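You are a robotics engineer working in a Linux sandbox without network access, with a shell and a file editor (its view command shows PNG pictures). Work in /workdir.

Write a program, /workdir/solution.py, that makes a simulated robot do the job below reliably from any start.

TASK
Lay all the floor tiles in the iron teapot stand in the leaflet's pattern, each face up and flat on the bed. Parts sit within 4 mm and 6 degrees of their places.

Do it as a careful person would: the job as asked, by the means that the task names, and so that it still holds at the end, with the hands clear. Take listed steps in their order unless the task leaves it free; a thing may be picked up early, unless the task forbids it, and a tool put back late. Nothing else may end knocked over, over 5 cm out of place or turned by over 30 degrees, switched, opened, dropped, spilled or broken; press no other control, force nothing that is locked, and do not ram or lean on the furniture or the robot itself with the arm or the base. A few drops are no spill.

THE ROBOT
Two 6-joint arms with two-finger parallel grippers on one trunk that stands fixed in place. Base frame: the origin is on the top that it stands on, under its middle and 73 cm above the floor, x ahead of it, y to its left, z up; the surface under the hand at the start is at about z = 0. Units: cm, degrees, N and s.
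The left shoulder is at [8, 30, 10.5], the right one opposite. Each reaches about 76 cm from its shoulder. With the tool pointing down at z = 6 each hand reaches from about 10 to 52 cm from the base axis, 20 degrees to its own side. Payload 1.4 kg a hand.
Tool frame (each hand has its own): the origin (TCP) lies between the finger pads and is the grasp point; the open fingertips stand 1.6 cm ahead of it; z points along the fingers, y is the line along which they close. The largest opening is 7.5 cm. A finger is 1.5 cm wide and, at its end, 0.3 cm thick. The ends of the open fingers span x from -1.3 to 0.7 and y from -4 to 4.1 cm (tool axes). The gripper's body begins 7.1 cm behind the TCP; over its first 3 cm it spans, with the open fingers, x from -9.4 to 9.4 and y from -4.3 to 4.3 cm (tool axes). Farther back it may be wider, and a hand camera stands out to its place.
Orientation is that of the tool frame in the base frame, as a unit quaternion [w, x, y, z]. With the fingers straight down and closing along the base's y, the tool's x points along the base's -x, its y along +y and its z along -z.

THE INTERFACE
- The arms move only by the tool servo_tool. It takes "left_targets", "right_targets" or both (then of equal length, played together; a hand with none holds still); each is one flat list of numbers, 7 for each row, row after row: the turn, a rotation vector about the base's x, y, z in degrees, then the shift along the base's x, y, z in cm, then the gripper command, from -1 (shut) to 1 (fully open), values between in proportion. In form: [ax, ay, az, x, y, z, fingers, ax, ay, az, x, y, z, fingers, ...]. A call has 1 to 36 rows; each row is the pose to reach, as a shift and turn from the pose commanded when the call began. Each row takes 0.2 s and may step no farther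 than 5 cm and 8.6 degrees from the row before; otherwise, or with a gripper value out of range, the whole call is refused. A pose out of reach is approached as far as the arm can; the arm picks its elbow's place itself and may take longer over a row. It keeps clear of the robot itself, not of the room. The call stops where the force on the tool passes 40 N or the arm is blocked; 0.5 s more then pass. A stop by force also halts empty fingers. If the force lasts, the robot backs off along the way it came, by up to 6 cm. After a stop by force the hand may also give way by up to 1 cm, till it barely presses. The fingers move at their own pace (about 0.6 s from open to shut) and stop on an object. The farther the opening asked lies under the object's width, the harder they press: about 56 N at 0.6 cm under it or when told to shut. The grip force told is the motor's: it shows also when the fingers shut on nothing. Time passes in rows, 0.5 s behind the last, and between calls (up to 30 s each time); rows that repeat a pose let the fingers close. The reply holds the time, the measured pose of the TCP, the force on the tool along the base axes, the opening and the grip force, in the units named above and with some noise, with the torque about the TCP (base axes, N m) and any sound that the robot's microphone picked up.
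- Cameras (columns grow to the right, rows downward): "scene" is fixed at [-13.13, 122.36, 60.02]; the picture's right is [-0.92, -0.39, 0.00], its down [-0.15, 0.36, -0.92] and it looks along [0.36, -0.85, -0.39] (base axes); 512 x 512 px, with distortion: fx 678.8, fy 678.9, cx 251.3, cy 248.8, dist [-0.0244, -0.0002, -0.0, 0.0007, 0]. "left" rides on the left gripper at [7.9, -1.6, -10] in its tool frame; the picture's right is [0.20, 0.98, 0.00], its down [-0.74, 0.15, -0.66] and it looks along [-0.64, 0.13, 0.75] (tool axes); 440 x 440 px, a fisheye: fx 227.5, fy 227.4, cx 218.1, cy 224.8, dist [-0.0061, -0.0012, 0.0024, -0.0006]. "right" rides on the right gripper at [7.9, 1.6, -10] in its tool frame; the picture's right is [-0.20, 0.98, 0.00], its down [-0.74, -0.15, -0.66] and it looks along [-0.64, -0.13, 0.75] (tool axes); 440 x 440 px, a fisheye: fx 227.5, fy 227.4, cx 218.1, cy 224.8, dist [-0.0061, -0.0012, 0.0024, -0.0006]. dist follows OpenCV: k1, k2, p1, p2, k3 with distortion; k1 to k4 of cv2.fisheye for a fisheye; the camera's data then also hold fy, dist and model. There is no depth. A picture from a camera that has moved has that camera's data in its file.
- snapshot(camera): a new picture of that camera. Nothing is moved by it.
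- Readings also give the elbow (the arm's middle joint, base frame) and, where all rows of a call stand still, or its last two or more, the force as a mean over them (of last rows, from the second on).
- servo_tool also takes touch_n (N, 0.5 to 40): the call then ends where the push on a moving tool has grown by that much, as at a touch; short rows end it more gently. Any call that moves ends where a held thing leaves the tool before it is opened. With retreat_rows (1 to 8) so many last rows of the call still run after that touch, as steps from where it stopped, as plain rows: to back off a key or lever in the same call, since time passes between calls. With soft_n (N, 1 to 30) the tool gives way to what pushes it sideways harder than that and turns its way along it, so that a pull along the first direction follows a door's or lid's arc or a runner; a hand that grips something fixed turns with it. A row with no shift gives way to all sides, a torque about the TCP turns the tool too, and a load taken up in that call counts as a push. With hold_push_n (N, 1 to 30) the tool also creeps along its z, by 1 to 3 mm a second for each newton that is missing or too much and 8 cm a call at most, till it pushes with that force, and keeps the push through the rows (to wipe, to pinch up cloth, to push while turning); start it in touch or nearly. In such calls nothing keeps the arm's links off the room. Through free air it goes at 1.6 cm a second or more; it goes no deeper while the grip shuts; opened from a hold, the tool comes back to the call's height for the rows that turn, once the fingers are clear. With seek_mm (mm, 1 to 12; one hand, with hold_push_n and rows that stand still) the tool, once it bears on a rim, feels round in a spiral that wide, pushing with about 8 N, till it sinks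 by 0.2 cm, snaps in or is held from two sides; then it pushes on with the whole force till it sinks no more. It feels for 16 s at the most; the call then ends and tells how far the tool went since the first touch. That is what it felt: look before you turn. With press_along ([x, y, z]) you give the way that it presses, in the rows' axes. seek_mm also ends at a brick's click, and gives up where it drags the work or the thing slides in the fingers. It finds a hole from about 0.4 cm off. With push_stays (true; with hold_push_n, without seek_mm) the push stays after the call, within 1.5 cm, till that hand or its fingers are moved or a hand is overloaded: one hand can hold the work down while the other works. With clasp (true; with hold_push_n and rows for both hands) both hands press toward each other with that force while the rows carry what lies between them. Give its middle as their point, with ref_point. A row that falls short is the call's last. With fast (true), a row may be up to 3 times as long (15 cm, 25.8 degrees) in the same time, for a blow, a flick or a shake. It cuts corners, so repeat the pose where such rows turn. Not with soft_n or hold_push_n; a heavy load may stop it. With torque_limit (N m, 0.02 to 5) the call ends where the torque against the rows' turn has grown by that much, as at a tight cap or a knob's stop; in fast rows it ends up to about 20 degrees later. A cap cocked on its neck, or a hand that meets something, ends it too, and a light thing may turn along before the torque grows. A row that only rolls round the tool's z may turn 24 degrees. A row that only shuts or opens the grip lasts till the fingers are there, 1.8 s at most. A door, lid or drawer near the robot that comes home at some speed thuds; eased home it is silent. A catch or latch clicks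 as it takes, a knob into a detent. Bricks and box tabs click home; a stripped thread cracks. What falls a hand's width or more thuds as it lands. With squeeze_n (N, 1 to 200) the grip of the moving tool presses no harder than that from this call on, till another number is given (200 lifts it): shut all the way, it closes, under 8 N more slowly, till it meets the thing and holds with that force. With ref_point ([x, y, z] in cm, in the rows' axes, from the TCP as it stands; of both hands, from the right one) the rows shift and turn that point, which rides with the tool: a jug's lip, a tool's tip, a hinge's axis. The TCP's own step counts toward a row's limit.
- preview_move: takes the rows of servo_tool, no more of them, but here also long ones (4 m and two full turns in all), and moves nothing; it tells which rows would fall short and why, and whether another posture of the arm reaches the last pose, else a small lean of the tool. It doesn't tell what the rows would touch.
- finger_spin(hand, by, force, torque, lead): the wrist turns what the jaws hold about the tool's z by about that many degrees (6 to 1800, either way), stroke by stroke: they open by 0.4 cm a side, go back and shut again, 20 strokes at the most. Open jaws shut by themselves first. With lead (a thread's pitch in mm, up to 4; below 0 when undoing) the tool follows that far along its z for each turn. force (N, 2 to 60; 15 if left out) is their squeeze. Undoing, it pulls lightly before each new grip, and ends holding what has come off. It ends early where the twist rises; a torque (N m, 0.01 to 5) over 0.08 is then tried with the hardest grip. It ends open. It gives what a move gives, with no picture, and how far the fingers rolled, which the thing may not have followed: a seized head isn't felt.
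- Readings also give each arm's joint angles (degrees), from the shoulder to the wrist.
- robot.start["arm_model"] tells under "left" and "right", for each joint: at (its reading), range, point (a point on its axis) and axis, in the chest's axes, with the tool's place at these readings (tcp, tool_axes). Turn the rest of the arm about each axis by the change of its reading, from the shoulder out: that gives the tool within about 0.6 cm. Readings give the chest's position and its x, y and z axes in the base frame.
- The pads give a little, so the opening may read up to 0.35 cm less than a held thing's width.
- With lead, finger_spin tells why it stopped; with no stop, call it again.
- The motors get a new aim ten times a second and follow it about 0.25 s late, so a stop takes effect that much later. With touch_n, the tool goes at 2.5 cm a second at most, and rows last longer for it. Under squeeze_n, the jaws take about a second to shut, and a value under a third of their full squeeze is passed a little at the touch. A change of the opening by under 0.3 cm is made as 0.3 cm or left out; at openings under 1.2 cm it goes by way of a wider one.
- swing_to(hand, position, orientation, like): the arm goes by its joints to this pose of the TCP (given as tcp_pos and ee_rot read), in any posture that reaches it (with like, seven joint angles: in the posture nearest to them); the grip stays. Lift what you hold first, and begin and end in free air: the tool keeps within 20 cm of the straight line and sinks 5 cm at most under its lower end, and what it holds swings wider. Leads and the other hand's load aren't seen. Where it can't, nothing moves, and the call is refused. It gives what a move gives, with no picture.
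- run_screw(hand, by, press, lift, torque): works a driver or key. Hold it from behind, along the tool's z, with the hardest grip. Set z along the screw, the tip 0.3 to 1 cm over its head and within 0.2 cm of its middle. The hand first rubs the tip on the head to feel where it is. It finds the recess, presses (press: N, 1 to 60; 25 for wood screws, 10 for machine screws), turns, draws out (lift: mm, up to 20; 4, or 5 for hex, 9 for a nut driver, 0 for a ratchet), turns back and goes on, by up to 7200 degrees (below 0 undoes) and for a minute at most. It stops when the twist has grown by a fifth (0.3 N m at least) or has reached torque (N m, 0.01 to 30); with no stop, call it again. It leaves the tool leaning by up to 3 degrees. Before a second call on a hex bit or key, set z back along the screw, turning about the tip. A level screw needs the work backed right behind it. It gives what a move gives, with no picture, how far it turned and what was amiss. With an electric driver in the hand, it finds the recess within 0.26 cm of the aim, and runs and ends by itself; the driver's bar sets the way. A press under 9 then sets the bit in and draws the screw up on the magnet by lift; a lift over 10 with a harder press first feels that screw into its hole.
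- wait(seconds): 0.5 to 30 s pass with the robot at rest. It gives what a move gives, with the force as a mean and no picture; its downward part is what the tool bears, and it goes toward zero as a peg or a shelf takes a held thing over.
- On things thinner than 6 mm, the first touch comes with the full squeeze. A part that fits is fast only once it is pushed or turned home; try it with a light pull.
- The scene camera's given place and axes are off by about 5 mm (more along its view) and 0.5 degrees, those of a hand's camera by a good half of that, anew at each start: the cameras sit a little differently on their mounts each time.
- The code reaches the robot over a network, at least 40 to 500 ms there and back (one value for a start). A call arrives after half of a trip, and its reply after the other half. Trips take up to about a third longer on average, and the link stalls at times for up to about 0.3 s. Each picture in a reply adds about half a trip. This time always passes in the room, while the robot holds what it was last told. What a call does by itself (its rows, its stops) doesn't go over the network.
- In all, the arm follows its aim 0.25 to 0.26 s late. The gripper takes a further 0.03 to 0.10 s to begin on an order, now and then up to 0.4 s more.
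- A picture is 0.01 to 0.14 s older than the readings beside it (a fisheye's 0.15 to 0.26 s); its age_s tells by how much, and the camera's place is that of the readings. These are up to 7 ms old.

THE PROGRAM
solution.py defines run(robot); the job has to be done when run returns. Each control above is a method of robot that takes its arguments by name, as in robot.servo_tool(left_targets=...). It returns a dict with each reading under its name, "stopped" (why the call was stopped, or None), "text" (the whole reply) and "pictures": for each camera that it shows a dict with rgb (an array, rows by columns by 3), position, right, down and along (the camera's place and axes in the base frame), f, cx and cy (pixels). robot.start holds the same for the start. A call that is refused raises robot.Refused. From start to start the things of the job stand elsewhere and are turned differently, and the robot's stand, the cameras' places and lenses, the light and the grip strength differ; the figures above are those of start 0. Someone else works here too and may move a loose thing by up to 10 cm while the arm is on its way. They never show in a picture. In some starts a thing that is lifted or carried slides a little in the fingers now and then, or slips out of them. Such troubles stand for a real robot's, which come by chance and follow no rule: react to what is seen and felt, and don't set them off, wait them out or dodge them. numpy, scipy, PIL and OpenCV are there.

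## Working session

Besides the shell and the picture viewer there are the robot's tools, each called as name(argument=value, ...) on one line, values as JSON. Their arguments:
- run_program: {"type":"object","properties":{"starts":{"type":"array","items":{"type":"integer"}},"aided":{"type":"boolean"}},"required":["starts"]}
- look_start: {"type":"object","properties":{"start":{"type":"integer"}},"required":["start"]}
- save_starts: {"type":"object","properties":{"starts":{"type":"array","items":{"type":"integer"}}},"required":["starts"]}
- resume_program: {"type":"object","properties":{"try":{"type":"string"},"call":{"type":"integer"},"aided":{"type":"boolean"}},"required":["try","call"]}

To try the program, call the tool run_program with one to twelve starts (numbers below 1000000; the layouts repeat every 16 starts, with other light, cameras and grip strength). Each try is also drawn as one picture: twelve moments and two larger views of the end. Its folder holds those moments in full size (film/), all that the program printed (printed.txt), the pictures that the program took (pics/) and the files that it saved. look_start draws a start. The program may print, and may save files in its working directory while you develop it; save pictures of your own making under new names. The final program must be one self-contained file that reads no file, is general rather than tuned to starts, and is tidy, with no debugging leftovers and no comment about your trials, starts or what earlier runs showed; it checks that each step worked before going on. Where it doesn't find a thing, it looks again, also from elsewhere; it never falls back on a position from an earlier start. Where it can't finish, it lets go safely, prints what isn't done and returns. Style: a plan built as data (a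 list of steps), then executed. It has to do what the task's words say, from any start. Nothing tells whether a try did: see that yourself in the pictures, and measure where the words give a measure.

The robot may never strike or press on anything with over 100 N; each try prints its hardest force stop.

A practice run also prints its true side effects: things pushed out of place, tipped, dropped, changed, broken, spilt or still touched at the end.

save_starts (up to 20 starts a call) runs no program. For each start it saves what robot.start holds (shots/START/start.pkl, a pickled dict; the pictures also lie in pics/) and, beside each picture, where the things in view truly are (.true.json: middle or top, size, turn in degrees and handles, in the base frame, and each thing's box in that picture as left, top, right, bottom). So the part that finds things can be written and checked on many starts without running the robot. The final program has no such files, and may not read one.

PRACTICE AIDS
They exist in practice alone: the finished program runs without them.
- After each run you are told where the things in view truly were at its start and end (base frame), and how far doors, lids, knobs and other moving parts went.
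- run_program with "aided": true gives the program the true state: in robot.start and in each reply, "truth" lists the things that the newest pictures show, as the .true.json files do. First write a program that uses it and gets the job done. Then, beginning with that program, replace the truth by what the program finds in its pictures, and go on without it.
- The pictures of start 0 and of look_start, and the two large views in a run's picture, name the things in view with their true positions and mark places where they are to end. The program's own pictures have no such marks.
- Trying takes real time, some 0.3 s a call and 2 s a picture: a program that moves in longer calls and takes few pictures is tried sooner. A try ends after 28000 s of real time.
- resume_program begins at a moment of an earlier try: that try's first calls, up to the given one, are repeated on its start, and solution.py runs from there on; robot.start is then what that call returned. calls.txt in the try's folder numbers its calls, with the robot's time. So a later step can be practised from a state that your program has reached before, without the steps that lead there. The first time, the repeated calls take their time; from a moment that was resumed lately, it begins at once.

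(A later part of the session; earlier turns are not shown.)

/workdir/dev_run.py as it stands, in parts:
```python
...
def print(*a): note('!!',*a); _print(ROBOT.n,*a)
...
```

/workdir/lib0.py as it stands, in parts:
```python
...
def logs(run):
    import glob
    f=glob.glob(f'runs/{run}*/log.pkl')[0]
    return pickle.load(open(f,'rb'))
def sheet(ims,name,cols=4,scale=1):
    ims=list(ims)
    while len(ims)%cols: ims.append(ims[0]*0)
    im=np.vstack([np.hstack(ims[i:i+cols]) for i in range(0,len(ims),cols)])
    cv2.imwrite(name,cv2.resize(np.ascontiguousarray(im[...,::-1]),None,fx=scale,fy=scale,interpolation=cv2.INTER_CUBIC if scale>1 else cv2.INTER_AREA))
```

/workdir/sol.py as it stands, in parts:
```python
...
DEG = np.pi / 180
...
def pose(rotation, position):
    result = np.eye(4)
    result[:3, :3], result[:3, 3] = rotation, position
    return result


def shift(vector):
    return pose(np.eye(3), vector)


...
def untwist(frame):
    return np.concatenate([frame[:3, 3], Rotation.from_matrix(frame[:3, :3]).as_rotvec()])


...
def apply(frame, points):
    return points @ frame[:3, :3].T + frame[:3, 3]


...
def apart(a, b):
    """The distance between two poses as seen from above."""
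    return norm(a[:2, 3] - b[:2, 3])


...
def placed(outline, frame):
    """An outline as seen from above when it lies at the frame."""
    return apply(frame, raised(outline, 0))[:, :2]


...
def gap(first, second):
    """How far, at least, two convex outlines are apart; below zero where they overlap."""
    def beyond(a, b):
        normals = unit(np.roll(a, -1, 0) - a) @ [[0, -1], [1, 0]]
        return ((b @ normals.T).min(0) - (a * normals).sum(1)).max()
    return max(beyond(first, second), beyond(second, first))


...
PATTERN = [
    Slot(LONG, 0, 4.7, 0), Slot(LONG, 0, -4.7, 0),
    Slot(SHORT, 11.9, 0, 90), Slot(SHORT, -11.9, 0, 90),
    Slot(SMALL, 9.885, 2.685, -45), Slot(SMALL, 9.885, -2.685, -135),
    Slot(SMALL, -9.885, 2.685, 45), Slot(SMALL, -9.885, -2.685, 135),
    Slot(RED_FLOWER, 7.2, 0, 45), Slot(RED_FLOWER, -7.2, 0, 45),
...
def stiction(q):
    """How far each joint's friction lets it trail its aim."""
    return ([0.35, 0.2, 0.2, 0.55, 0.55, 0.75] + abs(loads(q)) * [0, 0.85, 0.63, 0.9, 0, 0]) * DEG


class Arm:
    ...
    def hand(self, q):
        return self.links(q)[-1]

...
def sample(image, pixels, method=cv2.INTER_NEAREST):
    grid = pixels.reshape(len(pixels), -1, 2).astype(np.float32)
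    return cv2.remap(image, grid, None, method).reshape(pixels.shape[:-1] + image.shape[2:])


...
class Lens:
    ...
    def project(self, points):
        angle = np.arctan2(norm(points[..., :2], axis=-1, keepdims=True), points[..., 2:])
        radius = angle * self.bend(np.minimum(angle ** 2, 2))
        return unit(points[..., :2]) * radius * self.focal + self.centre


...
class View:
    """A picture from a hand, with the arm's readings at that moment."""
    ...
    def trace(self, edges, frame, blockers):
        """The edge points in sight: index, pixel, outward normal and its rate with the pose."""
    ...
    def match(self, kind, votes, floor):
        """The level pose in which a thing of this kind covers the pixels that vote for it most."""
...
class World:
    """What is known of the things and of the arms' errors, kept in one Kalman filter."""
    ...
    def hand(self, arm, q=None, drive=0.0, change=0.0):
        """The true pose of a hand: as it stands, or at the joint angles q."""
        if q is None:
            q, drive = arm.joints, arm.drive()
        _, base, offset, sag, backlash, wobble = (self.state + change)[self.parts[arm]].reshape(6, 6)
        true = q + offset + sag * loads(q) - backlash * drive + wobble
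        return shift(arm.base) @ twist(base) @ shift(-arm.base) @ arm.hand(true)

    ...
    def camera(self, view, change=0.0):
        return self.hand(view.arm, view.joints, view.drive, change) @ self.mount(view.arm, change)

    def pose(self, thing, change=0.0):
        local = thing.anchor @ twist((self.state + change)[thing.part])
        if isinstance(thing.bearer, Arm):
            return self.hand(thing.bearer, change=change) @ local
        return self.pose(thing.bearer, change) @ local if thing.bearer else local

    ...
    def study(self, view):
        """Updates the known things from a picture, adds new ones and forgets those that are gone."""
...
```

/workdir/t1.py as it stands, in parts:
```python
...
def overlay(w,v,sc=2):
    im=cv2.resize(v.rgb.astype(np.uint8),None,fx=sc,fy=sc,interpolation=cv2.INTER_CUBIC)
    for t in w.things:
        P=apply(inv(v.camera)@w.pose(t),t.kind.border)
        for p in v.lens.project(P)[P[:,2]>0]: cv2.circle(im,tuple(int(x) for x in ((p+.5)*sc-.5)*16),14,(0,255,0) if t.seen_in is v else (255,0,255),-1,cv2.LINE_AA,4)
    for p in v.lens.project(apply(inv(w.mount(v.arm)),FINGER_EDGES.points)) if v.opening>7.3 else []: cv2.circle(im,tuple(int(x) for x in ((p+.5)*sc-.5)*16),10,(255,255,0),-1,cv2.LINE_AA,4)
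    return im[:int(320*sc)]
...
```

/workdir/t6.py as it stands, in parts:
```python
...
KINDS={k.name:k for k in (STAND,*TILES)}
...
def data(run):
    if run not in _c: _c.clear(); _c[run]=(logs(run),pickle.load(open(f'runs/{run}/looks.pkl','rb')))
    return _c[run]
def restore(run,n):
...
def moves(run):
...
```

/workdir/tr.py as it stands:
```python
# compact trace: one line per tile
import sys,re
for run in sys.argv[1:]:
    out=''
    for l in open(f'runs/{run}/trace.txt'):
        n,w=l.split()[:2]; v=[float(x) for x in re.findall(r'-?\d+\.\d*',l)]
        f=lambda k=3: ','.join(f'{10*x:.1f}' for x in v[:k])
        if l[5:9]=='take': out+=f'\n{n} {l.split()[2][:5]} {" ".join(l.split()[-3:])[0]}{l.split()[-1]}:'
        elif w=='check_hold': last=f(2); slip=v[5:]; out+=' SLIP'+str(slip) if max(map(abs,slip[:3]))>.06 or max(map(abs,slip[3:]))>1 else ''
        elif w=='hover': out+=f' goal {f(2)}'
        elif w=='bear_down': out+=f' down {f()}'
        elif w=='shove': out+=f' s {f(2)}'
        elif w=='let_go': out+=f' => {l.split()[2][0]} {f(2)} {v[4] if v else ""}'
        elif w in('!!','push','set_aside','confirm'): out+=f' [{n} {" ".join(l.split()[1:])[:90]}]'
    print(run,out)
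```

View /workdir/v/a.png

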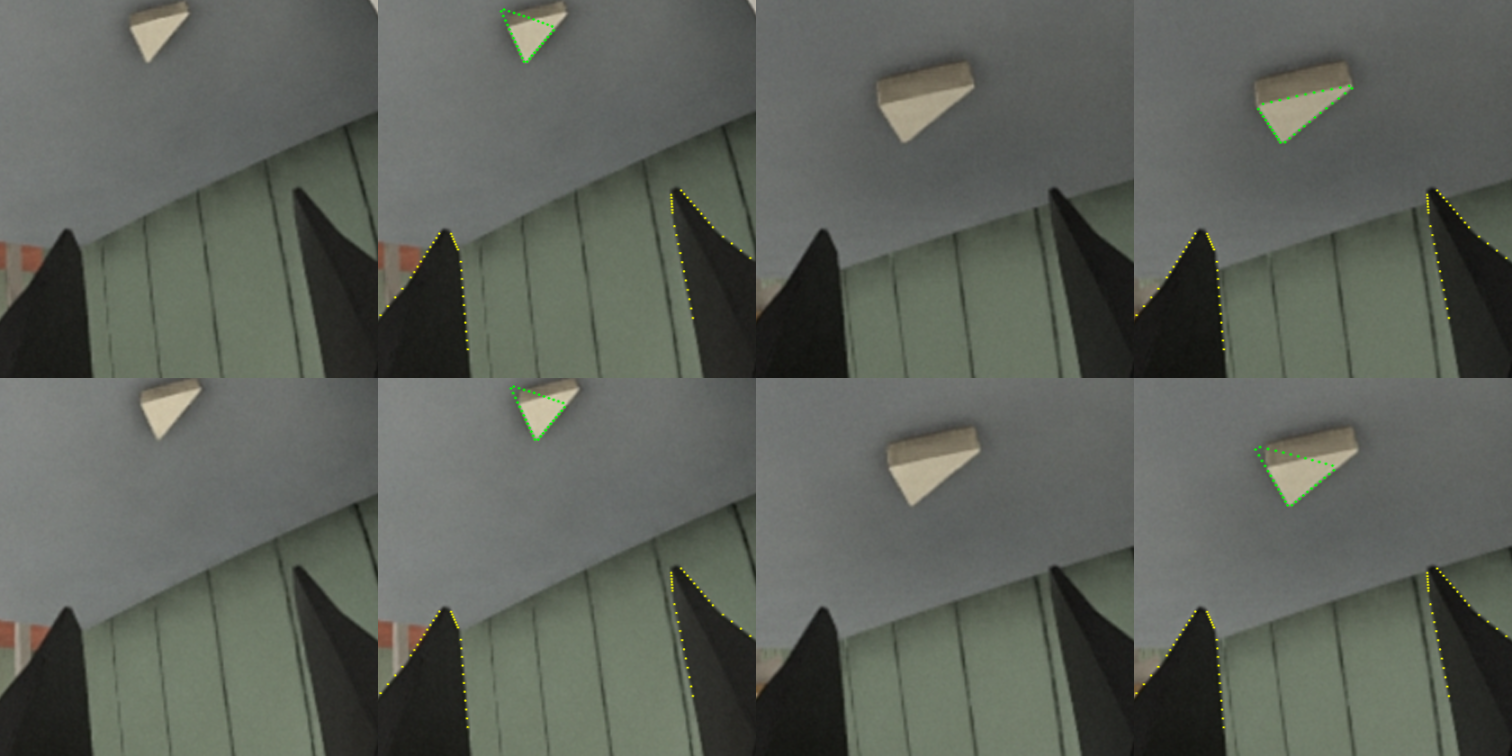

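```bash
cd /workdir && cat > t7.py <<'E'
# debug the fits of looks:  t7.py RUN:kindprefix:n ...
from t6 import *
_fit=View.fit
def fit(s,edges,start,spread,*a,**k):
    r=_fit(s,edges,start,spread,*a,**k)
    kind=[q for q in KINDS.values() if q.edges is edges]
    if kind and kind[0].name.startswith(PRE) and norm(start[:3,3])<MAXD:
        print('  fit',(s.camera@start)[:3,3],None if r is None else f'sup {r.support:.2f} doubt {r.doubt:.1f} {untwist(inv(start)@r.pose)/[1,1,1,DEG,DEG,DEG]} tone {sample(s.tone,s.lens.project(apply(r.pose,kind[0].top))).mean(0)} d {norm(r.pose[:3,3]):.0f}',end='')
    return r
View.fit=fit; MAXD=float(os.environ.get('D',36))
_m=World.measure
def m(s,view,edges,predict,*a,**k):
    r=_m(s,view,edges,predict,*a,**k)
    if [q for q in KINDS.values() if q.edges is edges and q.name.startswith(PRE)] and norm(predict(0.)[:3,3])<MAXD: print('   ->',r)
    return r
World.measure=m
ims=[]; box=eval(os.environ.get('B','(100,520,230,650)'))
for a in sys.argv[1:]:
    run,PRE,n=a.split(':'); n=int(n); run=run.replace('/','_start')
    k,w,v=restore(run,n); print(a,'grain %.1f'%v.grain); w.study(v)
    ims+=[im[box[0]:box[1],box[2]:box[3]] for im in ([cv2.resize(v.rgb.astype(np.uint8),None,fx=2,fy=2,interpolation=cv2.INTER_CUBIC)] if os.environ.get('RAW') else [])+[overlay(w,v,2)]]
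sheet(ims,'v/a.png',min(4,len(ims)),float(os.environ.get('S',.9)))
E
python t7.py 015/17:blue:51 015/17:blue:53 015/2:red:148 015/2:red:150 015/3:small:124 015/7:red:180 015/10:large:48 015/14:small:69; for s in 7 4 14 10 13; do echo == $s; cut -c1-150 runs/015_start$s/trace.txt | grep -v -E 'check_hold|bear_down|hover|learn|let_go|refused|shove' | awk '$1<200' | tail -12; done
```

```text
015/17:blue:51 grain 1.7
  fit [57.71 57.48 -0.  ] sup 0.71 doubt 1.0 [ 0.03  0.03  0.01 -0.01  0.01  0.97] tone [-0.22 -0.2   0.  ] d 26   -> True
015/17:blue:53 grain 1.7
  fit [57.7  57.49  0.  ] sup 0.56 doubt 2.1 [ 0.02 -0.06  0.02 -0.1   0.01 -0.28] tone [-0.36 -0.28  0.01] d 17   -> False
  fit [58.51 59.17  0.  ] sup 1.00 doubt 4.5 [ 0.02 -0.04  0.01 -0.03  0.04 -1.73] tone [ 0.01 -0.2   0.01] d 18   -> False
  fit [58.51 59.17  0.  ] sup 1.00 doubt 4.5 [ 0.03 -0.04  0.01 -0.03  0.04 -1.69] tone [ 0.01 -0.2   0.01] d 18   -> True
015/2:red:148 grain 3.2
015/2:red:150 grain 3.0
  fit [76.81 41.4   0.  ] sup 0.38 doubt 1.9 [-0.03 -0.09 -0.1  -0.02  0.11 -0.06] tone [-0.37  0.7  -0.04] d 14   -> False
  fit [77.55 41.4  -0.  ] sup 1.00 doubt 4.4 [-0.32 -0.26  0.37 -0.04 -0.5  -0.63] tone [-0.35  0.71 -0.04] d 14   -> False
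  fit [77.55 41.4  -0.  ] sup 1.00 doubt 4.4 [-0.32 -0.26  0.37 -0.05 -0.5  -0.63] tone [-0.35  0.71 -0.04] d 14   -> True
015/3:small:124 grain 3.0
  fit [ 63.24 -37.04   0.  ] sup 0.44 doubt 1.5 [ 0.07 -0.1  -0.04 -0.08 -0.08  0.1 ] tone [0.11 0.19 0.03] d 16   -> False
  fit [ 67.93 -47.98  -0.  ] sup 0.68 doubt 1.0 [ 0.04  0.06  0.15  0.19 -0.03 -0.07] tone [0.39 0.17 0.03] d 27   -> True
  fit [ 63.57 -36.9    0.  ] sup 1.00 doubt 4.4 [ 0.11 -0.06 -0.   -0.    0.01 -1.75] tone [0.16 0.19 0.03] d 16   -> False
  fit [ 63.57 -36.9    0.  ] sup 1.00 doubt 4.4 [ 0.12 -0.06  0.   -0.    0.   -1.77] tone [0.16 0.19 0.03] d 16   -> True
015/7:red:180 grain 1.4
  fit [ 70.75 -34.17  -0.  ] sup 0.46 doubt 1.7 [-0.19 -0.02 -0.21  0.14  0.3  -0.05] tone [-0.09  0.76 -0.01] d 15   -> False
  fit [ 70.56 -34.22  -0.  ] sup 1.00 doubt 4.4 [-0.2  -0.08  0.26 -0.13 -0.36 -1.18] tone [-0.15  0.8  -0.04] d 14   -> False
  fit [ 70.56 -34.22  -0.  ] sup 0.96 doubt 4.4 [-0.2  -0.08  0.25 -0.13 -0.36 -1.17] tone [-0.15  0.8  -0.04] d 14   -> True
015/10:large:48 grain 3.0
  fit [ 52.17 -59.48  -0.  ] sup 0.00 doubt 1.4 [ 0.01 -0.04 -0.   -0.03  0.    0.  ] tone [ 0. -0. -0.] d 19   -> False
015/14:small:69 grain 1.7
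  fit [37.7  40.42  1.09] sup 0.58 doubt 0.5 [-0.    0.01  0.    0.    0.02 -0.01] tone [-0.34  0.17  0.03] d 14   -> False
  fit [46.3  44.32  0.  ] None   -> False
== 7
 125 !! fetch the far tiles: a pushed small triangle isn't to be seen
 125 confirm small triangle [ 45.96 -52.85  64.07]
 127 push short border [ 61.54 -41.9  101.48] right tilt 35 [-4.62  1.91  0.  ]
 139 !! fetch the far tiles: a pushed short border isn't to be seen
 139 confirm small triangle [ 45.96 -52.84  64.18]
 141 confirm short border [ 58.32 -41.06  96.03]
 143 take short border [ 58.31 -41.05  96.05] right 0 -35
 156   take [ 0.1  -0.   -0.13  0.18 -0.58  0.04] open 2.07
 156 set_aside [ 30.   -40.85  96.05]
 178 push red flower [ 70.75 -34.17  23.79] right tilt 45 [-5.  0.  0.]
 180 !! fetch the far tiles: a red flower doesn't lie as it was last seen
 180 !! Not done: fetch the far tiles
== 4
  69   take [ 0.33 -0.02  0.17 -0.22 -0.31 -0.17] open 3.36
  69 set_aside [ 30.   -39.77 -17.6 ]
  83 take short border [ 57.7  -40.79 100.86] right 0 -25
  96   take [-0.06 -0.    0.21 -0.23  0.24 -0.19] open 2.07
  96 set_aside [ 27.5  -29.77 100.86]
 111 push large triangle [ 73.67 -31.77 -27.9 ] right tilt 52 [-3.54  3.54  0.  ]
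 118 push large triangle [ 73.57 -31.78 -27.93] right tilt 52 [-3.54  3.54  0.  ]
 125 push large triangle [ 73.55 -31.78 -27.95] right tilt 52 [-3.54  3.54  0.  ]
 132 push large triangle [ 73.54 -31.77 -27.91] right tilt 52 [-3.54  3.54  0.  ]
 139 push large triangle [ 73.53 -31.78 -27.93] right tilt 52 [-3.54  3.54  0.  ]
 146 push large triangle [ 73.53 -31.77 -27.94] right tilt 52 [-3.54  3.54  0.  ]
 150 !! Not done: fetch the far tiles
== 14
  50 take small triangle [62.09 40.85 56.06] left 0 35
  63   take [-0.03  0.08  0.22  0.02  0.29 -0.25] open 2.3
  63 set_aside [37.5  40.29 26.06]
  69 !! fetch the far tiles: a small triangle has slipped in the fingers
  72 set_aside [37.5  40.29 26.3 ]
  86 confirm large triangle [ 15.58   5.62 155.26]
  88 push red flower [72.52 41.17  5.58] left tilt 52 [-5.  0.  0.]
  95 push red flower [72.44 41.15  5.92] left tilt 52 [-5.  0.  0.]
 102 push red flower [72.43 41.14  5.98] left tilt 52 [-5.  0.  0.]
 109 push red flower [72.42 41.14  5.97] left tilt 52 [-5.  0.  0.]
 116 push red flower [72.42 41.14  6.01] left tilt 52 [-5.  0.  0.]
 120 !! Not done: fetch the far tiles
== 10
  76 push large triangle [  48.11  -63.62 -110.08] right tilt 20 [0. 5. 0.]
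  87 !! fetch the far tiles: a pushed large triangle isn't to be seen
  87 confirm large triangle [  47.82  -60.06 -104.57]
  89 take long border [ 20.08 -38.84  92.75] right 180 0
 101   take [-0.03  0.01 -0.07 -0.05  0.08 -0.08] open 2.09
 122 take long border [ 45.63 -28.23  93.94] right 0 0
 132 !! lay the long border at (0, -4.7): the right arm stopped: stopped in row 6 (right hand): the held thing left the tool; the commanded pose is no
 137 confirm long border [ 45.72 -28.26  93.66]
 139 take long border [ 45.75 -28.24  93.67] right 0 0
 150   take [ 0.08  0.   -0.08  0.02 -0.06 -0.03] open 2.09
 170 take short border [  8.99 -47.97 108.14] right 180 0
 183   take [ 0.02  0.01 -0.02 -0.03  0.02  0.2 ] open 2.09
== 13
 141 !! fetch the far tiles: the fingers missed a small triangle
 144 take small triangle [  62.65  -24.43 -163.22] right 180 35
 151 !! fetch the far tiles: the fingers missed a small triangle
 154 take small triangle [  62.58  -24.11 -164.09] right 180 35
 156 !! fetch the far tiles: a small triangle doesn't lie as it was last seen
 159 confirm red flower [ 19.88 -10.69  44.05]
 164 confirm small triangle [ 62.56 -23.96 174.2 ]
 170 confirm small triangle [ 62.38 -23.31  56.2 ]
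 172 take small triangle [ 62.41 -23.27  55.82] right 0 43
 182   take [-0.04  0.02  0.09 -0.18 -0.11 -0.06] open 2.29
 182 set_aside [ 30.   -44.32 -94.18]
 199 take red flower [ 65.28 -40.11  45.97] right 270 43
```

View /workdir/v/a.png

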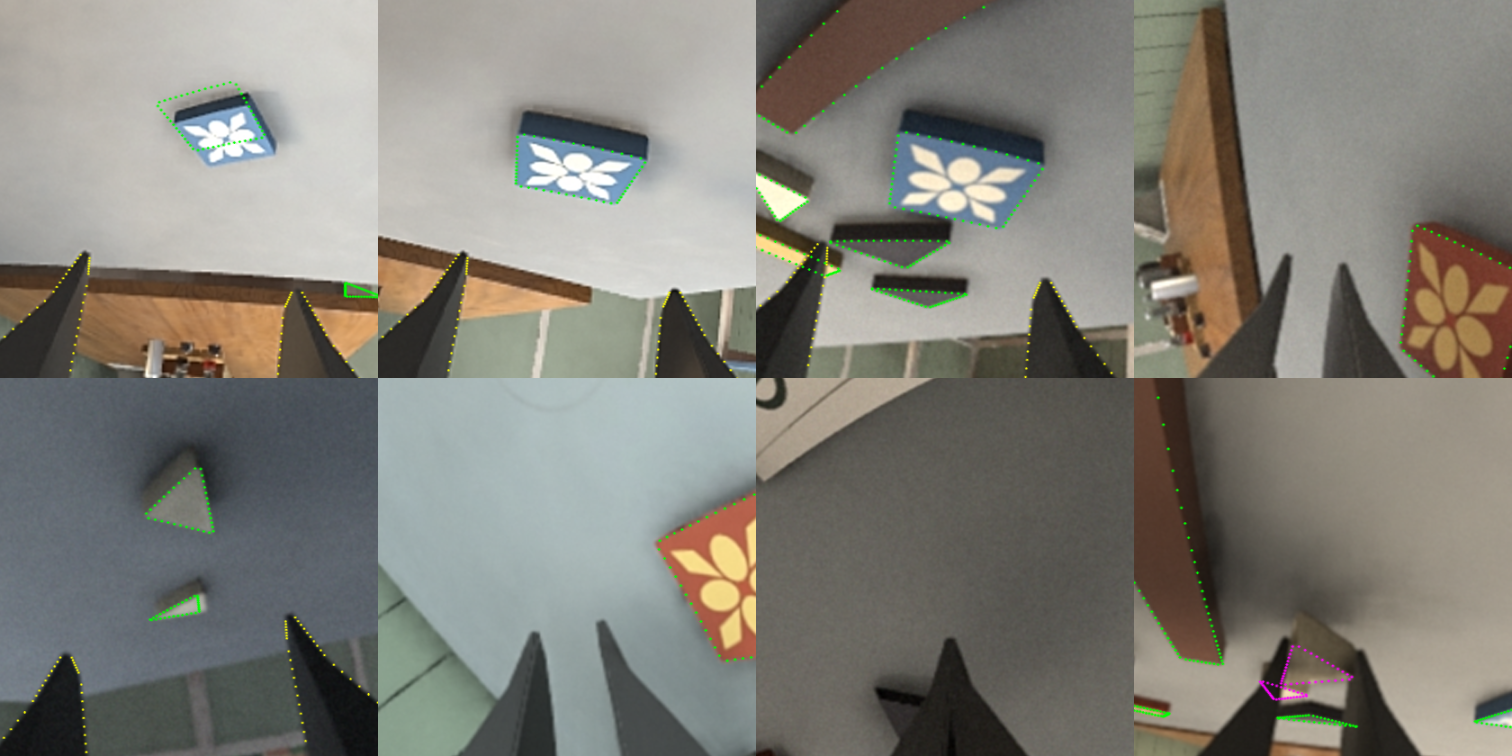

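```bash
cd /workdir && python tr.py 015_start10 015_start11 | cut -c1-420 | grep -v -E '^[0-9]+ (long|short)' ; RAW=1 B='(240,560,280,600)' S=1.1 D=16 python t7.py 015/10:blue:675 015/10:large:619 015/10:small:380 015/8:red:459 | cut -c1-150
```

```text
015_start10  [44 confirm large triangle [ 52.13 -59.51 -116.79]] [46 push large triangle [ 52.17 -59.48 -116.95] right tilt 20 [-4.62 1.91 0. ]] [48 !! fetch the far tiles: a large triangle doesn't lie as it was last seen] [55 confirm large triangle [ 18.47 -64.05 60.2 ]] [60 confirm large triangle [ 50.63 -66.18 -113.09]] [62 push large triangle [ 50.65 -66.18 -112.68] right tilt 35 [-3.54 3.54 0. ]] [74 !! fetch th
248 small r0: goal -0.8,-2.3 down -1.2,0.6,4.8 s 2.0,2.2 => T 0.8,1.1 1.3
284 small r0: goal -2.4,3.5 down -1.1,7.1,4.6 s 2.3,2.3 => T 1.8,3.0 2.09
317 small r-25: [328 set_aside [ 17.5 -49.89 14.38]] goal -24.5,114.3 down -23.5,114.1,-14.4 => T  
343 small r0: goal 2.0,-2.5 down 3.3,-0.7,5.2 s -1.6,1.7 => T -0.7,1.1 -2.71
371 small r12: [381 !! lay the small triangle at (-9.885, -2.685): the fingers missed a small triangle]
384 small r12: [392 !! lay the small triangle at (-9.885, -2.685): the fingers missed a small triangle]
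395 small r12: goal 1.2,2.8 down 2.0,4.2,6.0 s -2.2,-1.6 => T -1.0,-0.9 0.19
424 red r0: goal -2.0,1.3 down -1.6,3.3,1.0 => T -2.1,2.3 -0.12
456 red r0: goal 0.3,-0.3 down 2.0,3.1,0.4 => T 2.0,2.4 -0.12
489 large r0: goal -6.0,-0.3 down -5.4,2.4,6.4 s -0.3,2.5 => T -1.5,1.2 0.66
520 large r0: goal -3.1,0.9 down -2.0,3.6,4.6 s 0.2,0.5 => T 0.7,1.8 1.06
554 large r-12: goal 2.1,-0.6 down 2.4,2.4,5.2 s 0.5,2.3 => T 0.2,0.9 -0.44
587 large r12: goal 1.2,-0.3 down 3.4,2.3,4.9 s 2.5,0.7 => T 3.2,2.1 1.88 [619 !! the large triangle at (-3.6, -1.82) doesn't lie right]
619 blue r0: goal 0.3,1.5 down 1.4,1.6,11.7 s 1.2,1.7 down 1.3,1.7,11.7 s 1.9,1.6 down 1.9,1.6,11.6 s 1.0,1.7 down 0.7,1.9,11.8 s 0.9,3.4 down 1.0,4.7,10.9 s 1.5,3.5 down 1.4,3.2,5.2 SLIP[0.03, 0.03, -0.35, -4.27, 2.2, -1.13] => T 1.2,3.4 -0.39 [675 !! the blue flower at (0, 0) doesn't lie right]
015_start11 
212 small r0: goal -2.3,-2.2 down -3.8,-1.0,4.5 s 0.8,1.5 => T -1.0,1.3 1.77
244 small r-12: [246 !! lay the small triangle at (9.885, -2.685): no room for the fingers at a small triangle] [246 confirm large triangle [ 50.91 22.79 -76.92]]
249 small r12: goal -3.0,3.0 down -3.9,3.8,6.2 s -3.1,1.1 => T -3.5,0.4 0.34 [278 !! the small triangle at (9.885, -2.685) doesn't lie right]
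278 small r-12: [280 !! lay the small triangle at (-9.885, 2.685): no room for the fingers at a small triangle]
280 small l-25: [292 set_aside [ 10. 4.77 141.6 ]] goal 104.5,207.9 down 104.9,207.7,-14.3 => T  
309 small r0: goal 0.8,-2.2 down 0.1,0.5,5.4 s -2.3,2.8 => T -1.3,1.6 0.02
342 small r-12: [355 set_aside [ 25. -42.73 88.96]] goal -150.3,78.5 down -170.4,51.2,-14.7 => T  
369 small r0: goal 2.2,3.4 down 2.4,6.0,4.9 s -2.0,0.8 => T -1.7,1.8 -0.64
398 red r0: goal -3.3,1.1 down -5.2,3.2,0.5 => T -4.8,2.7 0.12 [434 !! the red flower at (7.2, 0) doesn't lie right]
434 red r0: goal 1.0,0.7 down 1.0,2.7,6.6 => T 1.5,1.6 -0.15
466 large r0: goal -6.0,-0.1 down -6.8,1.6,5.8 s -1.1,1.4 => T -1.3,0.7 1.05
496 large r0: goal -4.4,0.8 down -6.4,2.3,4.4 s -4.5,0.8 => T -4.5,1.3 0.11 [526 !! the large triangle at (3.6, -1.82) doesn't lie right]
526 large l0: [538 set_aside [ 22.5 -0.23 170.6 ]] goal 56.2,82.3 down 120.0,90.2,-14.6 => T  
552 large r0: goal 2.5,-1.0 down 0.9,1.5,5.7 s 0.7,2.3 => T 0.8,1.9 0.03
583 large l0: [594 set_aside [22.5 -0.23 43.22]] goal 56.1,82.6 down 120.0,90.8,-14.2 => T  
609 large r0: goal -0.8,-1.6 down -2.5,1.5,4.2 s -1.8,0.3 => T -2.3,1.7 0.03
641 blue r0: goal -1.7,0.8 down -2.1,0.9,11.5 s -1.4,1.2 down -1.6,1.1,11.7 s 0.2,0.6 down -0.5,0.2,11.2 s -2.8,-0.8 down -2.8,-0.6,11.3 s -2.0,0.2 down -2.1,0.3,11.5 s -1.4,-0.2 down -1.9,-0.3,11.5 s 0.9,0.7 down 0.6,0.8,11.4 s -3.1,-0.2 down -3.2,-0.3,11.5 s -2.3,1.4 down -2.1,1.1,11.4 s -2.5,0.2 down -1.7,-1.1,11.5 goal -1.7,0.9 down -1.8,1.2,11.4 s -1.9,1.0 down -1.8,0.9,11.4 s 0.9,0.5 down 0.8,0.2,11.3 s -1.3,-0
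015/10:blue:675 grain 3.3
015/10:large:619 grain 3.3
  fit [ 32.94 -33.61   1.42] sup 0.95 doubt 2.2 [ 0.01  0.    0.01  0.01 -0.01 -0.04] tone [-0.64  0.   -0.04] d 14   -> True
  fit [ 29.37 -33.81   1.41] sup 0.98 doubt 1.8 [-0.01 -0.   -0.    0.   -0.01  0.09] tone [-0.72  0.01 -0.04] d 14   -> True
015/10:small:380 grain 3.0
  fit [ 47.15 -11.58  -0.  ] sup 0.62 doubt 2.5 [ 0.09 -0.01  0.02 -0.03 -0.05  0.75] tone [-0.29  0.19  0.03] d 15   -> False
015/8:red:459 grain 2.4
```

View /workdir/v/a.png

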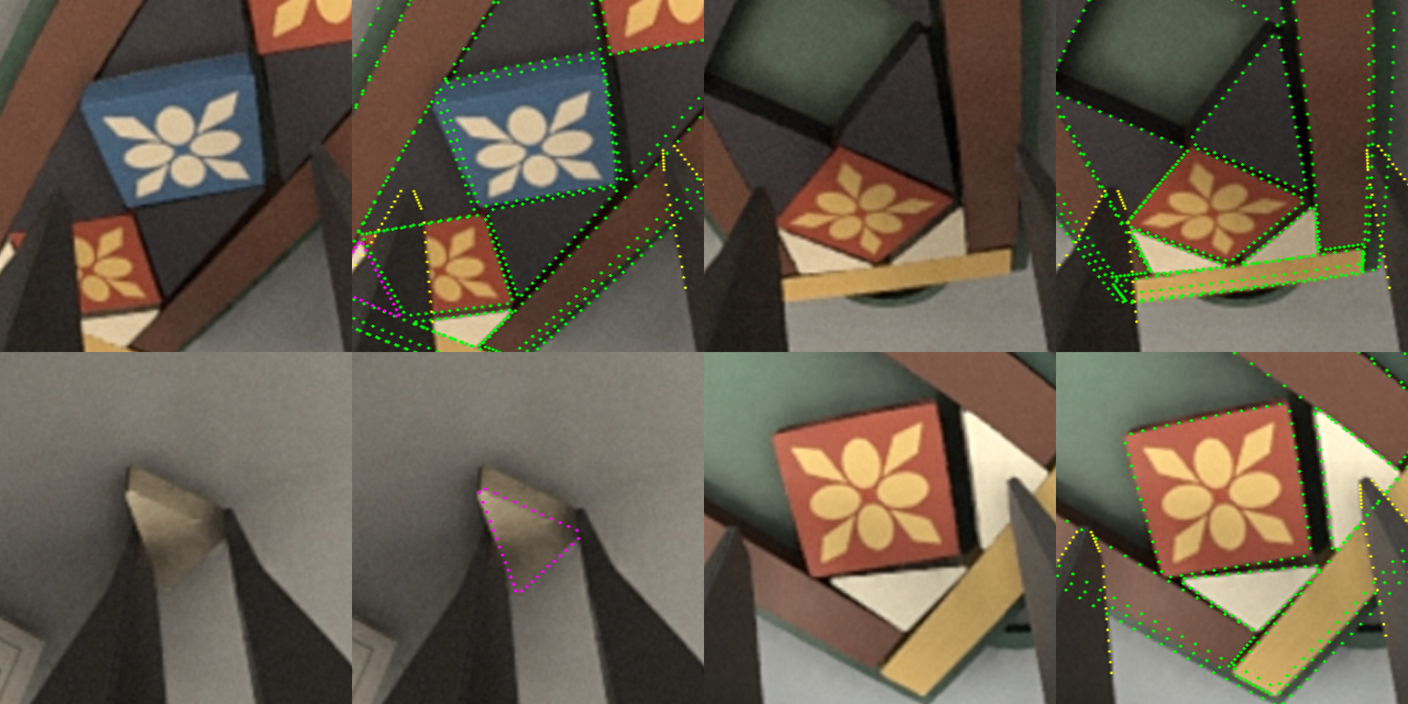

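```bash
cd /workdir && cat > a11.py <<'E'
from t6 import *
import re
for run in sys.argv[1:]:
    M=moves(run); T=[l.split() for l in open(f'runs/{run}/trace.txt')]; print(run); c=0
    prev=None
    for t in T:
        n=int(t[0])
        if t[1]=='take' and t[2][0]!='[': kind=t[2]; first=True
        if t[1] in('hover','bear_down','shove'):
            m=max(k for k in M if k<=n)
            if t[1]!='hover' and prev and kind in('small','red','large') and c<14:
                a,cq,q,_=M[m]; _,_,q0,_=M[prev]; c+=1
                print(n,kind,t[1][:5],'dq',(q-q0)/DEG,'lag/band',((cq-q)/stiction(q)).round(1),'r %.0f'%apart(a.hand(q),shift(a.base)))
            prev=m
E
python a11.py 015_start10 015_start11; cat > a12.py <<'E'
# friction band per joint per run, from the lag at rest after long moves
from t6 import *
for run in sys.argv[1:]:
    M=moves(run); last={}; R={}
    L=data(run)[0]
    for n,(a,cq,q,rep) in M.items():
        if a in last and not rep['stopped']:
            d=(q-last[a]); lag=(cq-q)/stiction(q)*np.sign(d)
            R.setdefault(a.name,[]).append(np.where(abs(d)>6*DEG,lag,np.nan))
        last[a]=q
    for k,v in R.items():
        if len(v)>100: print(run,k,np.nanpercentile(v,50,axis=0),np.nanpercentile(v,90,axis=0))
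E
python a12.py 015_start{0,8,10,11,13,5,3,17}
```

```text
015_start10
275 small bear_ dq [-0.09  3.97 -0.08  0.26 -0.1  -0.1 ] lag/band [ 0.4  2.  -0.4 -0.2 -0.1  0.3] r 23
277 small shove dq [ 1.89 -0.11 -0.08  0.62  0.91  0.1 ] lag/band [ 2.  -0.4 -0.4  2.3 -1.9  0.1] r 23
308 small bear_ dq [ 0.11  3.24 -0.07  0.2  -0.    0.  ] lag/band [ 0.4  1.5 -0.1 -0.5 -0.1  0.3] r 27
310 small shove dq [ 1.3  -0.22 -0.09 -0.97  0.4  -0.  ] lag/band [ 2.9 -0.6 -0.1 -4.9 -0.9  0.3] r 28
336 small bear_ dq [-0.08  2.5  -0.    0.09  0.09  0.  ] lag/band [ 0.7  1.7 -0.2  0.1  0.2  0.3] r 23
362 small bear_ dq [-0.    2.77  0.08  0.01  0.   -0.  ] lag/band [ 0.3  1.6 -0.2 -0.  -0.3  0.2] r 28
364 small shove dq [-2.06 -0.18 -0.05 -0.07 -1.12  0.01] lag/band [-1.8 -0.6 -0.2  0.2  1.7  0.2] r 29
415 small bear_ dq [ 0.02  2.6  -0.22  0.28 -0.01 -0.1 ] lag/band [ 0.6  1.6  0.  -0.5  0.1  0.4] r 32
417 small shove dq [-0.11 -0.1  -0.08 -1.48  0.01 -0.1 ] lag/band [-0.2 -0.7 -0.2 -3.5  0.2  0.4] r 33
448 red bear_ dq [ 0.14  4.37  0.06 -0.41  0.04 -0.01] lag/band [ 0.2  1.6 -0.6  0.8 -0.3  0.4] r 25
481 red bear_ dq [-0.09  3.91  0.09 -0.02 -0.01 -0.1 ] lag/band [ 0.6  1.5 -0.5  0.  -0.5  0.6] r 29
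511 large bear_ dq [ 0.02  3.23  0.03 -0.01 -0.01  0.  ] lag/band [ 0.2  1.9 -0.5  0.1 -0.5  0.1] r 23
513 large shove dq [ 1.22 -0.09 -0.06  0.43 -0.01  0.1 ] lag/band [ 1.  -0.5 -0.5  2.5 -0.3  0.1] r 23
545 large bear_ dq [ 0.02  3.24  0.02  0.09 -0.01  0.  ] lag/band [ 0.2  1.7 -0.5 -0.  -0.6  0.1] r 27
015_start11
235 small bear_ dq [-0.01  2.52  0.09 -0.03  0.   -0.  ] lag/band [-0.1  1.5 -0.3  0.1 -0.1 -0.1] r 35
237 small shove dq [ 1.57 -0.21 -0.08 -0.27  1.11  0.1 ] lag/band [ 2.1 -0.7 -0.2 -1.2 -2.1 -0.3] r 35
269 small bear_ dq [ 0.05  2.11  0.09 -0.12 -0.02  0.  ] lag/band [-0.2  1.5 -0.4  0.1  0.2 -0.1] r 38
271 small shove dq [ 0.29 -0.24 -0.04 -0.62  0.5   0.  ] lag/band [ 1.  -0.6 -0.5 -5.4 -0.5 -0. ] r 39
302 small bear_ dq [-0.    2.92 -0.21  0.27  0.1   0.  ] lag/band [ 0.2  1.5  0.3 -0.2 -0.8 -0. ] r 25
333 small bear_ dq [-0.05  3.57 -0.14  0.19  0.07 -0.01] lag/band [-0.2  2.  -0.2 -0.2 -0.  -0.4] r 25
335 small shove dq [-0.75 -0.18 -0.04  0.74 -0.27 -0.09] lag/band [-1.8 -0.4 -0.3  2.6  0.6 -0.2] r 25
362 small bear_ dq [ 0.08  2.44  0.09 -0.05  0.    0.01] lag/band [-0.1  1.8 -0.2 -0.1  0.4  0. ] r 23
389 small bear_ dq [ 0.2  2.8  0.1 -0.   0.1  0.1] lag/band [-0.5  1.6 -0.5  0.  -0.2 -0.1] r 30
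391 small shove dq [-1.68 -0.25 -0.05 -0.91 -0.71  0.2 ] lag/band [-2.4 -0.5 -0.4 -3.3  1.2 -0.3] r 30
426 red bear_ dq [ 0.01  3.14  0.11 -0.15 -0.    0.01] lag/band [-0.1  1.3 -0.5  0.3  0.3 -0.1] r 34
458 red bear_ dq [ 0.09  2.72  0.11 -0.1   0.11 -0.  ] lag/band [-0.2  1.6 -0.6 -0.  -0.3 -0. ] r 28
487 large bear_ dq [ 0.11  2.51  0.09 -0.02 -0.   -0.  ] lag/band [-0.4  1.5 -0.2 -0.1  0.3 -0.1] r 31
489 large shove dq [ 1.53 -0.11 -0.08 -0.57  0.78  0.01] lag/band [ 1.4 -0.9 -0.   0.5 -1.2 -0.2] r 31
015_start0 left [0.87 0.72 0.77 0.71  nan 0.8 ] [1.9  1.13 1.24 1.    nan 1.09]
015_start0 right [0.92 0.79 0.89 0.82 1.1  0.89] [1.68 1.09 1.25 1.24 1.21 1.1 ]
015_start8 right [0.83 0.85 1.01 0.81 0.99 0.86] [2.01 1.45 1.95 2.04 2.33 2.18]
015_start10 right [0.85 0.98 0.86 0.78 1.54 0.78] [1.92 1.32 1.53 1.43 1.9  1.2 ]
015_start11 left [0.96 0.76 0.93 0.81 1.09 0.78] [1.72 1.25 1.47 1.66 1.68 1.08]
015_start11 right [0.31 0.97 0.85 0.88 0.98 0.84] [1.17 1.31 1.44 1.4  1.04 1.18]
015_start13 right [0.65 0.94 0.91 0.84 1.44 0.85] [1.7  1.24 1.63 1.29 1.78 1.09]
015_start5 right [0.57 0.77 0.52 0.75 1.31 0.66] [1.45 1.46 1.91 1.44 1.88 1.44]
015_start3 right [0.64 0.91 0.78 0.78 1.22 0.69] [1.18 1.16 1.59 1.27 1.64 0.93]
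015_start17 left [1.01 0.99 0.82 0.81 1.4  0.9 ] [1.59 1.25 2.14 1.86 1.81 1.23]
numpy/lib/_nanfunctions_impl.py:1617: RuntimeWarning: All-NaN slice encountered
  return fnb._ureduce(a,
```

```bash
cd /workdir && python - <<'E'
from t6 import *
for run in ['015_start8','015_start10','015_start13']:
    M=moves(run)
    for n,(a,cq,q,rep) in M.items():
        if rep['stopped']:
            print(run,n,[ (m,round(a.hand(M[m][2])[2,3],1),M[m][3]['t'],M[m][3][a.name+'_gripper_width']) for m in range(n-4,n+2) if m in M], rep['text'].split('\n')[-1][:100])
E
python tr.py 015_start{0,8,11,13,2,3,4,5,7,14,17} 013_start15 | grep -o -E '^015_start[0-9]+|^[0-9]+ [a-z]+ [lr]-?[0-9]+:.*SLIP[^]]*]' | sed -E 's/: .*(SLIP[^]]*\])$/ \1/' | cut -c1-100; python tr.py 015_start{0,8,13} | grep -v set_aside | cut -c1-150 | sed -E 's/\[.*//'
```

```text
015_start8 60 [(57, np.float64(0.5), 138.0, 2.05), (58, np.float64(0.9), 139.7, 2.05), (59, np.float64(4.9), 141.1, 2.05), (60, np.float64(4.8), 143.5, 0.0), (61, np.float64(4.8), 144.9, 7.51)] stopped in row 5 (right hand): the held thing left the tool; the commanded pose is now the measured 
015_start10 132 [(128, np.float64(1.0), 334.0, 3.6), (129, np.float64(1.0), 336.3, 2.09), (131, np.float64(1.0), 338.1, 2.09), (132, np.float64(2.1), 340.8, 0.04), (133, np.float64(2.1), 342.1, 0.04)] stopped in row 6 (right hand): the held thing left the tool; the commanded pose is now the measured 
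015_start13 622 [(618, np.float64(1.9), 1658.5, 5.11), (619, np.float64(1.9), 1660.8, 3.37), (621, np.float64(1.9), 1662.6, 3.37), (622, np.float64(2.9), 1665.2, 1.92), (623, np.float64(3.0), 1666.5, 0.0)] stopped in row 6 (right hand): the held thing left the tool; the commanded pose is now the measured 
015_start0
015_start8
015_start11
015_start13
77 long r-25 SLIP[-0.01, 0.01, -0.06, -0.01, -1.55, 0.47]
728 blue r0 SLIP[0.01, -0.01, -0.19, -0.23, -2.83, 0.08]
015_start2
121 blue l35 SLIP[0.03, -0.01, -0.26, 0.12, -2.27, -0.26]
015_start3
147 small r35 SLIP[0.35, 0.03, 0.23, -0.61, 2.21, 0.65]
015_start4
015_start5
015_start7
143 short r-35 SLIP[-0.18, -0.0, 0.13, -0.25, 6.37, -0.19]
015_start14
50 small l35 SLIP[-0.03, 0.02, -0.05, 1.12, 2.53, -2.06]
015_start17
015_start0  
46 long l0: goal -1.2,-1.0 down 0.7,0.9,-0.3 => T 0.1,-0.1 0.15
82 long l0: goal -0.8,0.7 down -0.4,1.9,-0.5 => T -0.6,1.5 -0.04
121 short l0: goal 0.6,-0.1 down 0.4,0.9,-0.1 => T 0.1,0.5 -0.28
153 short r-12: goal -1.1,-0.1 down -1.3,0.9,1.9 => T -0.4,0.5 -0.3
195 small l0: goal -1.4,-1.9 down -0.8,0.7,4.3 s 2.1,2.1 => T 0.8,1.5 -0.52
255 small l0: goal -2.3,2.6 down -2.0,5.4,5.6 s 2.6,-0.6 => T 1.5,0.5 2.38
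284 small r0: goal 2.2,-1.9 down -0.2,-0.4,4.7 s -1.9,1.1 => T -1.6,0.7 0.62
318 small r0: goal 2.6,2.6 down 2.1,3.8,6.1 s -2.2,-1.9 => T -1.7,-1.6 -0.24
348 red l0: goal -1.6,0.3 down 0.2,1.6,3.4 => T 1.0,1.4 0.43
390 red r0: goal -0.2,-0.2 down -1.4,1.2,4.1 => T -1.2,0.7 0.36
424 large r12: goal -2.3,-0.9 down -3.3,-0.5,6.8 s -1.8,1.9 => T -1.3,1.5 0.56
460 large l0: goal -1.0,0.2 down 0.6,2.5,4.4 s 2.0,0.2 => T 1.2,1.4 -0.35
500 large r0: goal 1.1,-1.0 down -0.2,0.0,6.1 s -1.2,2.2 => T 0.4,1.3 0.27
536 large l0: goal 1.4,0.3 down 3.2,1.9,5.8 s 2.1,-0.6 => T 1.7,1.4 0.68
564 blue l0: goal 0.2,0.9 down 1.0,2.2,5.3 => T 1.3,2.1 0.05
015_start8  
95 long r0: goal -0.5,-2.1 down 0.4,-0.6,1.5 => T 1.0,-0.4 0.02
155 long r0: goal -0.2,0.6 down -0.1,2.9,-0.2 => T 0.2,2.9 -0.06
190 short r0: goal 0.2,-0.1 down -0.0,1.2,0.3 => T -0.6,0.9 -0.24
229 short r12: goal -0.4,-0.1 down -0.2,0.4,2.1 => T 0.2,0.8 0.07
262 small r0: goal -2.0,-2.3 down -2.8,0.7,4.6 s 0.9,2.2 => T 0.4,1.1 2.18
295 small r0: goal -1.9,3.4 down -1.0,4.9,6.2 s 1.8,2.3 => T 2.3,2.7 0.75 
325 small r0: goal 1.8,-2.4 down 2.8,0.4,4.9 s -0.9,2.6 => T 0.3,1.7 -3.58
356 small r12: goal 1.9,3.8 down 3.1,4.8,8.5 s -2.0,-0.4 => T -1.3,-0.0 0.01
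390 red r0: goal -1.6,1.0 down -0.6,3.1,0.9 => T -1.3,2.4 0.27
425 red r-12: goal 1.4,0.3 down 3.6,3.2,0.5 => T 3.6,2.6 -0.15 
459 large r0: goal -5.3,-0.4 down -6.2,2.4,6.1 s -0.0,1.9 => T -0.2,1.4 1.48
491 large r0: goal -2.0,1.3 down -2.3,3.5,4.8 s -0.2,1.0 => T -1.4,3.0 0.63
524 large r0: goal 2.6,1.9 down 3.0,1.6,6.8 s 0.3,2.6 => T 0.5,1.4 -0.22
555 large r0: goal 1.3,-0.8 down 2.3,1.3,5.6 s 1.0,0.6 => T 1.8,2.6 1.0
587 blue r0: goal 0.1,1.9 down 0.7,2.3,11.4 s 0.7,2.4 down 0.8,2.3,11.4 s 2.0,1.7 down 2.1,1.6,11.3 s -0.1,2.5 down 0.0,2.3,11.2 s 0.5,2.4 down 0.4,3.
015_start13  
133 small r35: 
144 small r35: 
154 small r35: 
228 long r0: goal -0.6,-1.5 down 1.2,0.1,-0.9 => T 0.8,0.0 0.16
260 long r0: goal -0.4,0.7 down 1.0,2.6,-0.4 => T -0.1,2.3 0.12
290 short r0: goal 0.4,-0.1 down 0.8,1.0,-0.2 => T 1.0,0.6 -0.18
332 short r0: goal 0.1,-0.1 down 0.5,1.0,1.1 => T 0.1,0.4 -0.12
370 small r0: goal -0.9,-2.0 down 0.3,0.2,5.5 s 1.3,1.6 => T 1.2,1.4 0.59
402 small r12: goal -1.8,2.9 down -1.2,5.7,4.3 s 1.7,-1.5 => T 1.4,-1.3 1.05
433 small r0: goal 1.3,-2.4 down 2.4,-1.4,5.3 s -2.0,2.1 => T -0.9,1.8 -1.5
463 small r12: goal 1.2,3.1 down 0.9,4.0,8.6 s -2.8,-1.3 => T -2.1,-0.7 0.76
496 red r0: goal 0.0,-0.5 down 0.9,2.8,0.7 => T 0.6,2.0 0.02
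533 red r0: goal 0.0,0.5 down 1.7,2.7,0.4 => T 1.0,2.3 -0.08
579 large r0: goal -3.3,-0.7 down -3.0,1.3,5.7 s -2.8,1.9 => T -3.3,1.1 -0.15
611 large r0: 
630 large r0: goal -1.6,0.0 down -1.3,2.1,4.1 s -0.8,-0.4 => T -1.6,2.5 -0.13
662 large r0: goal 1.6,-0.6 down 3.7,0.7,5.6 s 1.6,2.8 => T 1.5,1.7 -0.54
694 large r0: goal 0.2,-0.1 down 0.1,1.5,4.9 s -0.1,0.7 => T 0.3,1.0 0.2
728 blue r0: goal -1.2,0.5 down -0.6,0.8,11.6 s -0.6,1.1 down -0.7,0.7,11.7 s -0.0,0.3 down 0.4,0.2,11.7 s -0.8,0.6 down -0.8,0.6,11.5 s -0.7,1.5 down
```

```bash
cd /workdir && python - <<'E'
from t6 import *
import re
for run,lo,hi in [('015_start5',178,191),('015_start2',149,157),('015_start17',154,163)]:
    M=moves(run); print(run)
    for n in range(lo,hi+1):
        if n in M:
            a,cq,q,rep=M[n]; print(n,'cmd',a.hand(cq)[:3,3].round(1),'is',a.hand(q)[:3,3].round(1),(q/DEG).round(0),rep[a.name+'_gripper_width'],[t[:200] for t in rep['text'].split('\n') if 'reach' in t or 'leant' in t])
import glob,collections
c=collections.Counter()
for r in glob.glob('runs/015*'):
    for l in logs(r[5:]):
        for t in l[2]['text'].split('\n'):
            if not re.match(r'(left|right)_|t:|chest',t): c[re.sub(r'[-\d.]+','#',t)[:160]]+=1
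for k,v in c.most_common(): print(v,k)
for a,b in [(0,4),(2,4),(0,2),(4,8),(8,10),(0,10),(10,14),(10,12),(0,8),(2,8),(8,14),(10,11)]: print(PATTERN[a].kind.name[:5],PATTERN[b].kind.name[:5],round(gap(*[placed(PATTERN[i].kind.outline,PATTERN[i].pose) for i in(a,b)]),3),end='; ')
E
```

```text
015_start5
178 cmd [ 58.8 -68.2   4.3] is [ 58.7 -67.7   4.9] [-35.  63.  32.  41.  92.  -2.] 2.9 []
180 cmd [ 58.8 -68.3   2.9] is [ 58.8 -68.    3.4] [-35.  63.  37.  36.  92.  -2.] 0.0 []
181 cmd [ 58.8 -68.3   2.9] is [ 58.8 -68.3   2.3] [-35.  65.  34.  37.  92.  -1.] 0.0 []
182 cmd [ 58.7 -68.3   3.1] is [ 58.5 -68.1   2.2] [-35.  63.  39.  35.  92.  -1.] 0.0 []
183 cmd [ 58.9 -68.4   3.4] is [ 58.5 -68.6   1.9] [-36.  64.  36.  36.  92.  -1.] 0.0 []
184 cmd [ 59.1 -68.2   3.9] is [ 58.7 -68.1   3. ] [-35.  62.  38.  35.  92.  -1.] 0.0 []
185 cmd [ 58.8 -68.4  -0.3] is [ 59.  -68.4   1.6] [-35.  62.  42.  30.  92.  -1.] 0.0 []
186 cmd [ 55.8 -64.8   2.6] is [ 56.  -65.3   1.7] [-34.  47.  70.  16.  93.  -0.] 0.0 []
187 cmd [ 56.5 -65.5   4.4] is [ 55.9 -65.4   1.9] [-34.  47.  70.  16.  93.  -0.] 0.0 []
188 cmd [ 56.6 -65.6   5.6] is [ 56.2 -65.5   3.2] [-34.  46.  70.  16.  93.  -0.] 0.0 []
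189 cmd [ 56.6 -65.6   6.3] is [ 56.3 -65.5   4.3] [-34.  46.  67.  19.  93.  -0.] 0.0 []
190 cmd [ 53.2 -59.5  10.7] is [ 53.2 -59.5  10.7] [-27.  60.  19.  78.  93. -58.] 7.45 ["right hand out of reach, approached as far as the arm can: row 11 (row 11: the arm can't take that pose from this posture; short by 0.8 cm and 6.0 degrees)"]
191 cmd [ 37.5 -52.6   8.5] is [ 37.5 -52.5   7.1] [-28.  35.  70.  79.  93. -61.] 7.45 []
015_start2
149 cmd [81.3 42.1  5.6] is [81.2 42.5  6.2] [-13.  77.  27.   7.  88.  83.] 1.51 []
151 cmd [57.7 33.1  9.4] is [58.1 33.3  8.2] [-4. 51. 39. 68. 90. -0.] 7.49 []
153 cmd [61.7 38.9 20.2] is [61.8 38.7 18.9] [-9. 36. 49. 49. 90. -1.] 7.49 []
155 cmd [78.1 41.1  5.5] is [77.7 40.9  6.1] [-13.  64.  46.   9.  88.  82.] 2.69 []
157 cmd [78.1 40.9  4. ] is [78.  40.9  5.8] [-13.  65.  47.   6.  88.  82.] 0.0 []
015_start17
154 cmd [74.7 30.6  5. ] is [74.5 30.7  6.1] [-5. 62. 41. 31. 86. 84.] 4.86 []
156 cmd [74.6 30.5  3.5] is [74.6 30.7  4.5] [-5. 62. 44. 27. 86. 84.] 2.48 []
157 cmd [74.6 30.5  3.5] is [74.5 30.6  3.3] [-5. 63. 45. 27. 87. 85.] 0.0 []
158 cmd [74.3 30.4 -0.7] is [74.6 30.5  1.3] [-5. 63. 49. 22. 87. 85.] 0.0 []
159 cmd [69.7 31.1  2.4] is [70.1 30.6  1.7] [-5. 49. 75.  8. 87. 84.] 0.0 []
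160 cmd [70.5 30.5  3.7] is [70.1 30.5  1.7] [-5. 49. 75.  7. 87. 85.] 0.0 []
161 cmd [70.6 30.5  4.9] is [70.2 30.5  2.3] [-5. 49. 75.  7. 87. 85.] 0.0 []
162 cmd [70.4 30.4  6. ] is [70.2 30.4  3.7] [-5. 48. 72. 13. 87. 85.] 0.0 []
163 cmd [63.1 30.2 13.3] is [63.5 30.3 14.6] [-1. 51. 29. 62. 90.  4.] 7.48 []
2922 right joints allow a turn about the tool's z of: [#, #]
1071 taken
797 left joints allow a turn about the tool's z of: [#, #]
15 REFUSED row # steps farther than a row can; nothing moved
3 stopped in row # (right hand): the held thing left the tool; the commanded pose is now the measured one
1 right hand out of reach, approached as far as the arm can: row # (row #: the arm can't take that pose from this posture; short by # cm and # degrees)
long  small 0.099; short small 0.099; long  short 0.1; small red f 0.082; red f large 0.123; long  large 0.105; large blue  0.123; large large 0.212; long  red f 0.129; short red f 0.129; red f blue  0.111; large large 0.134; 
```

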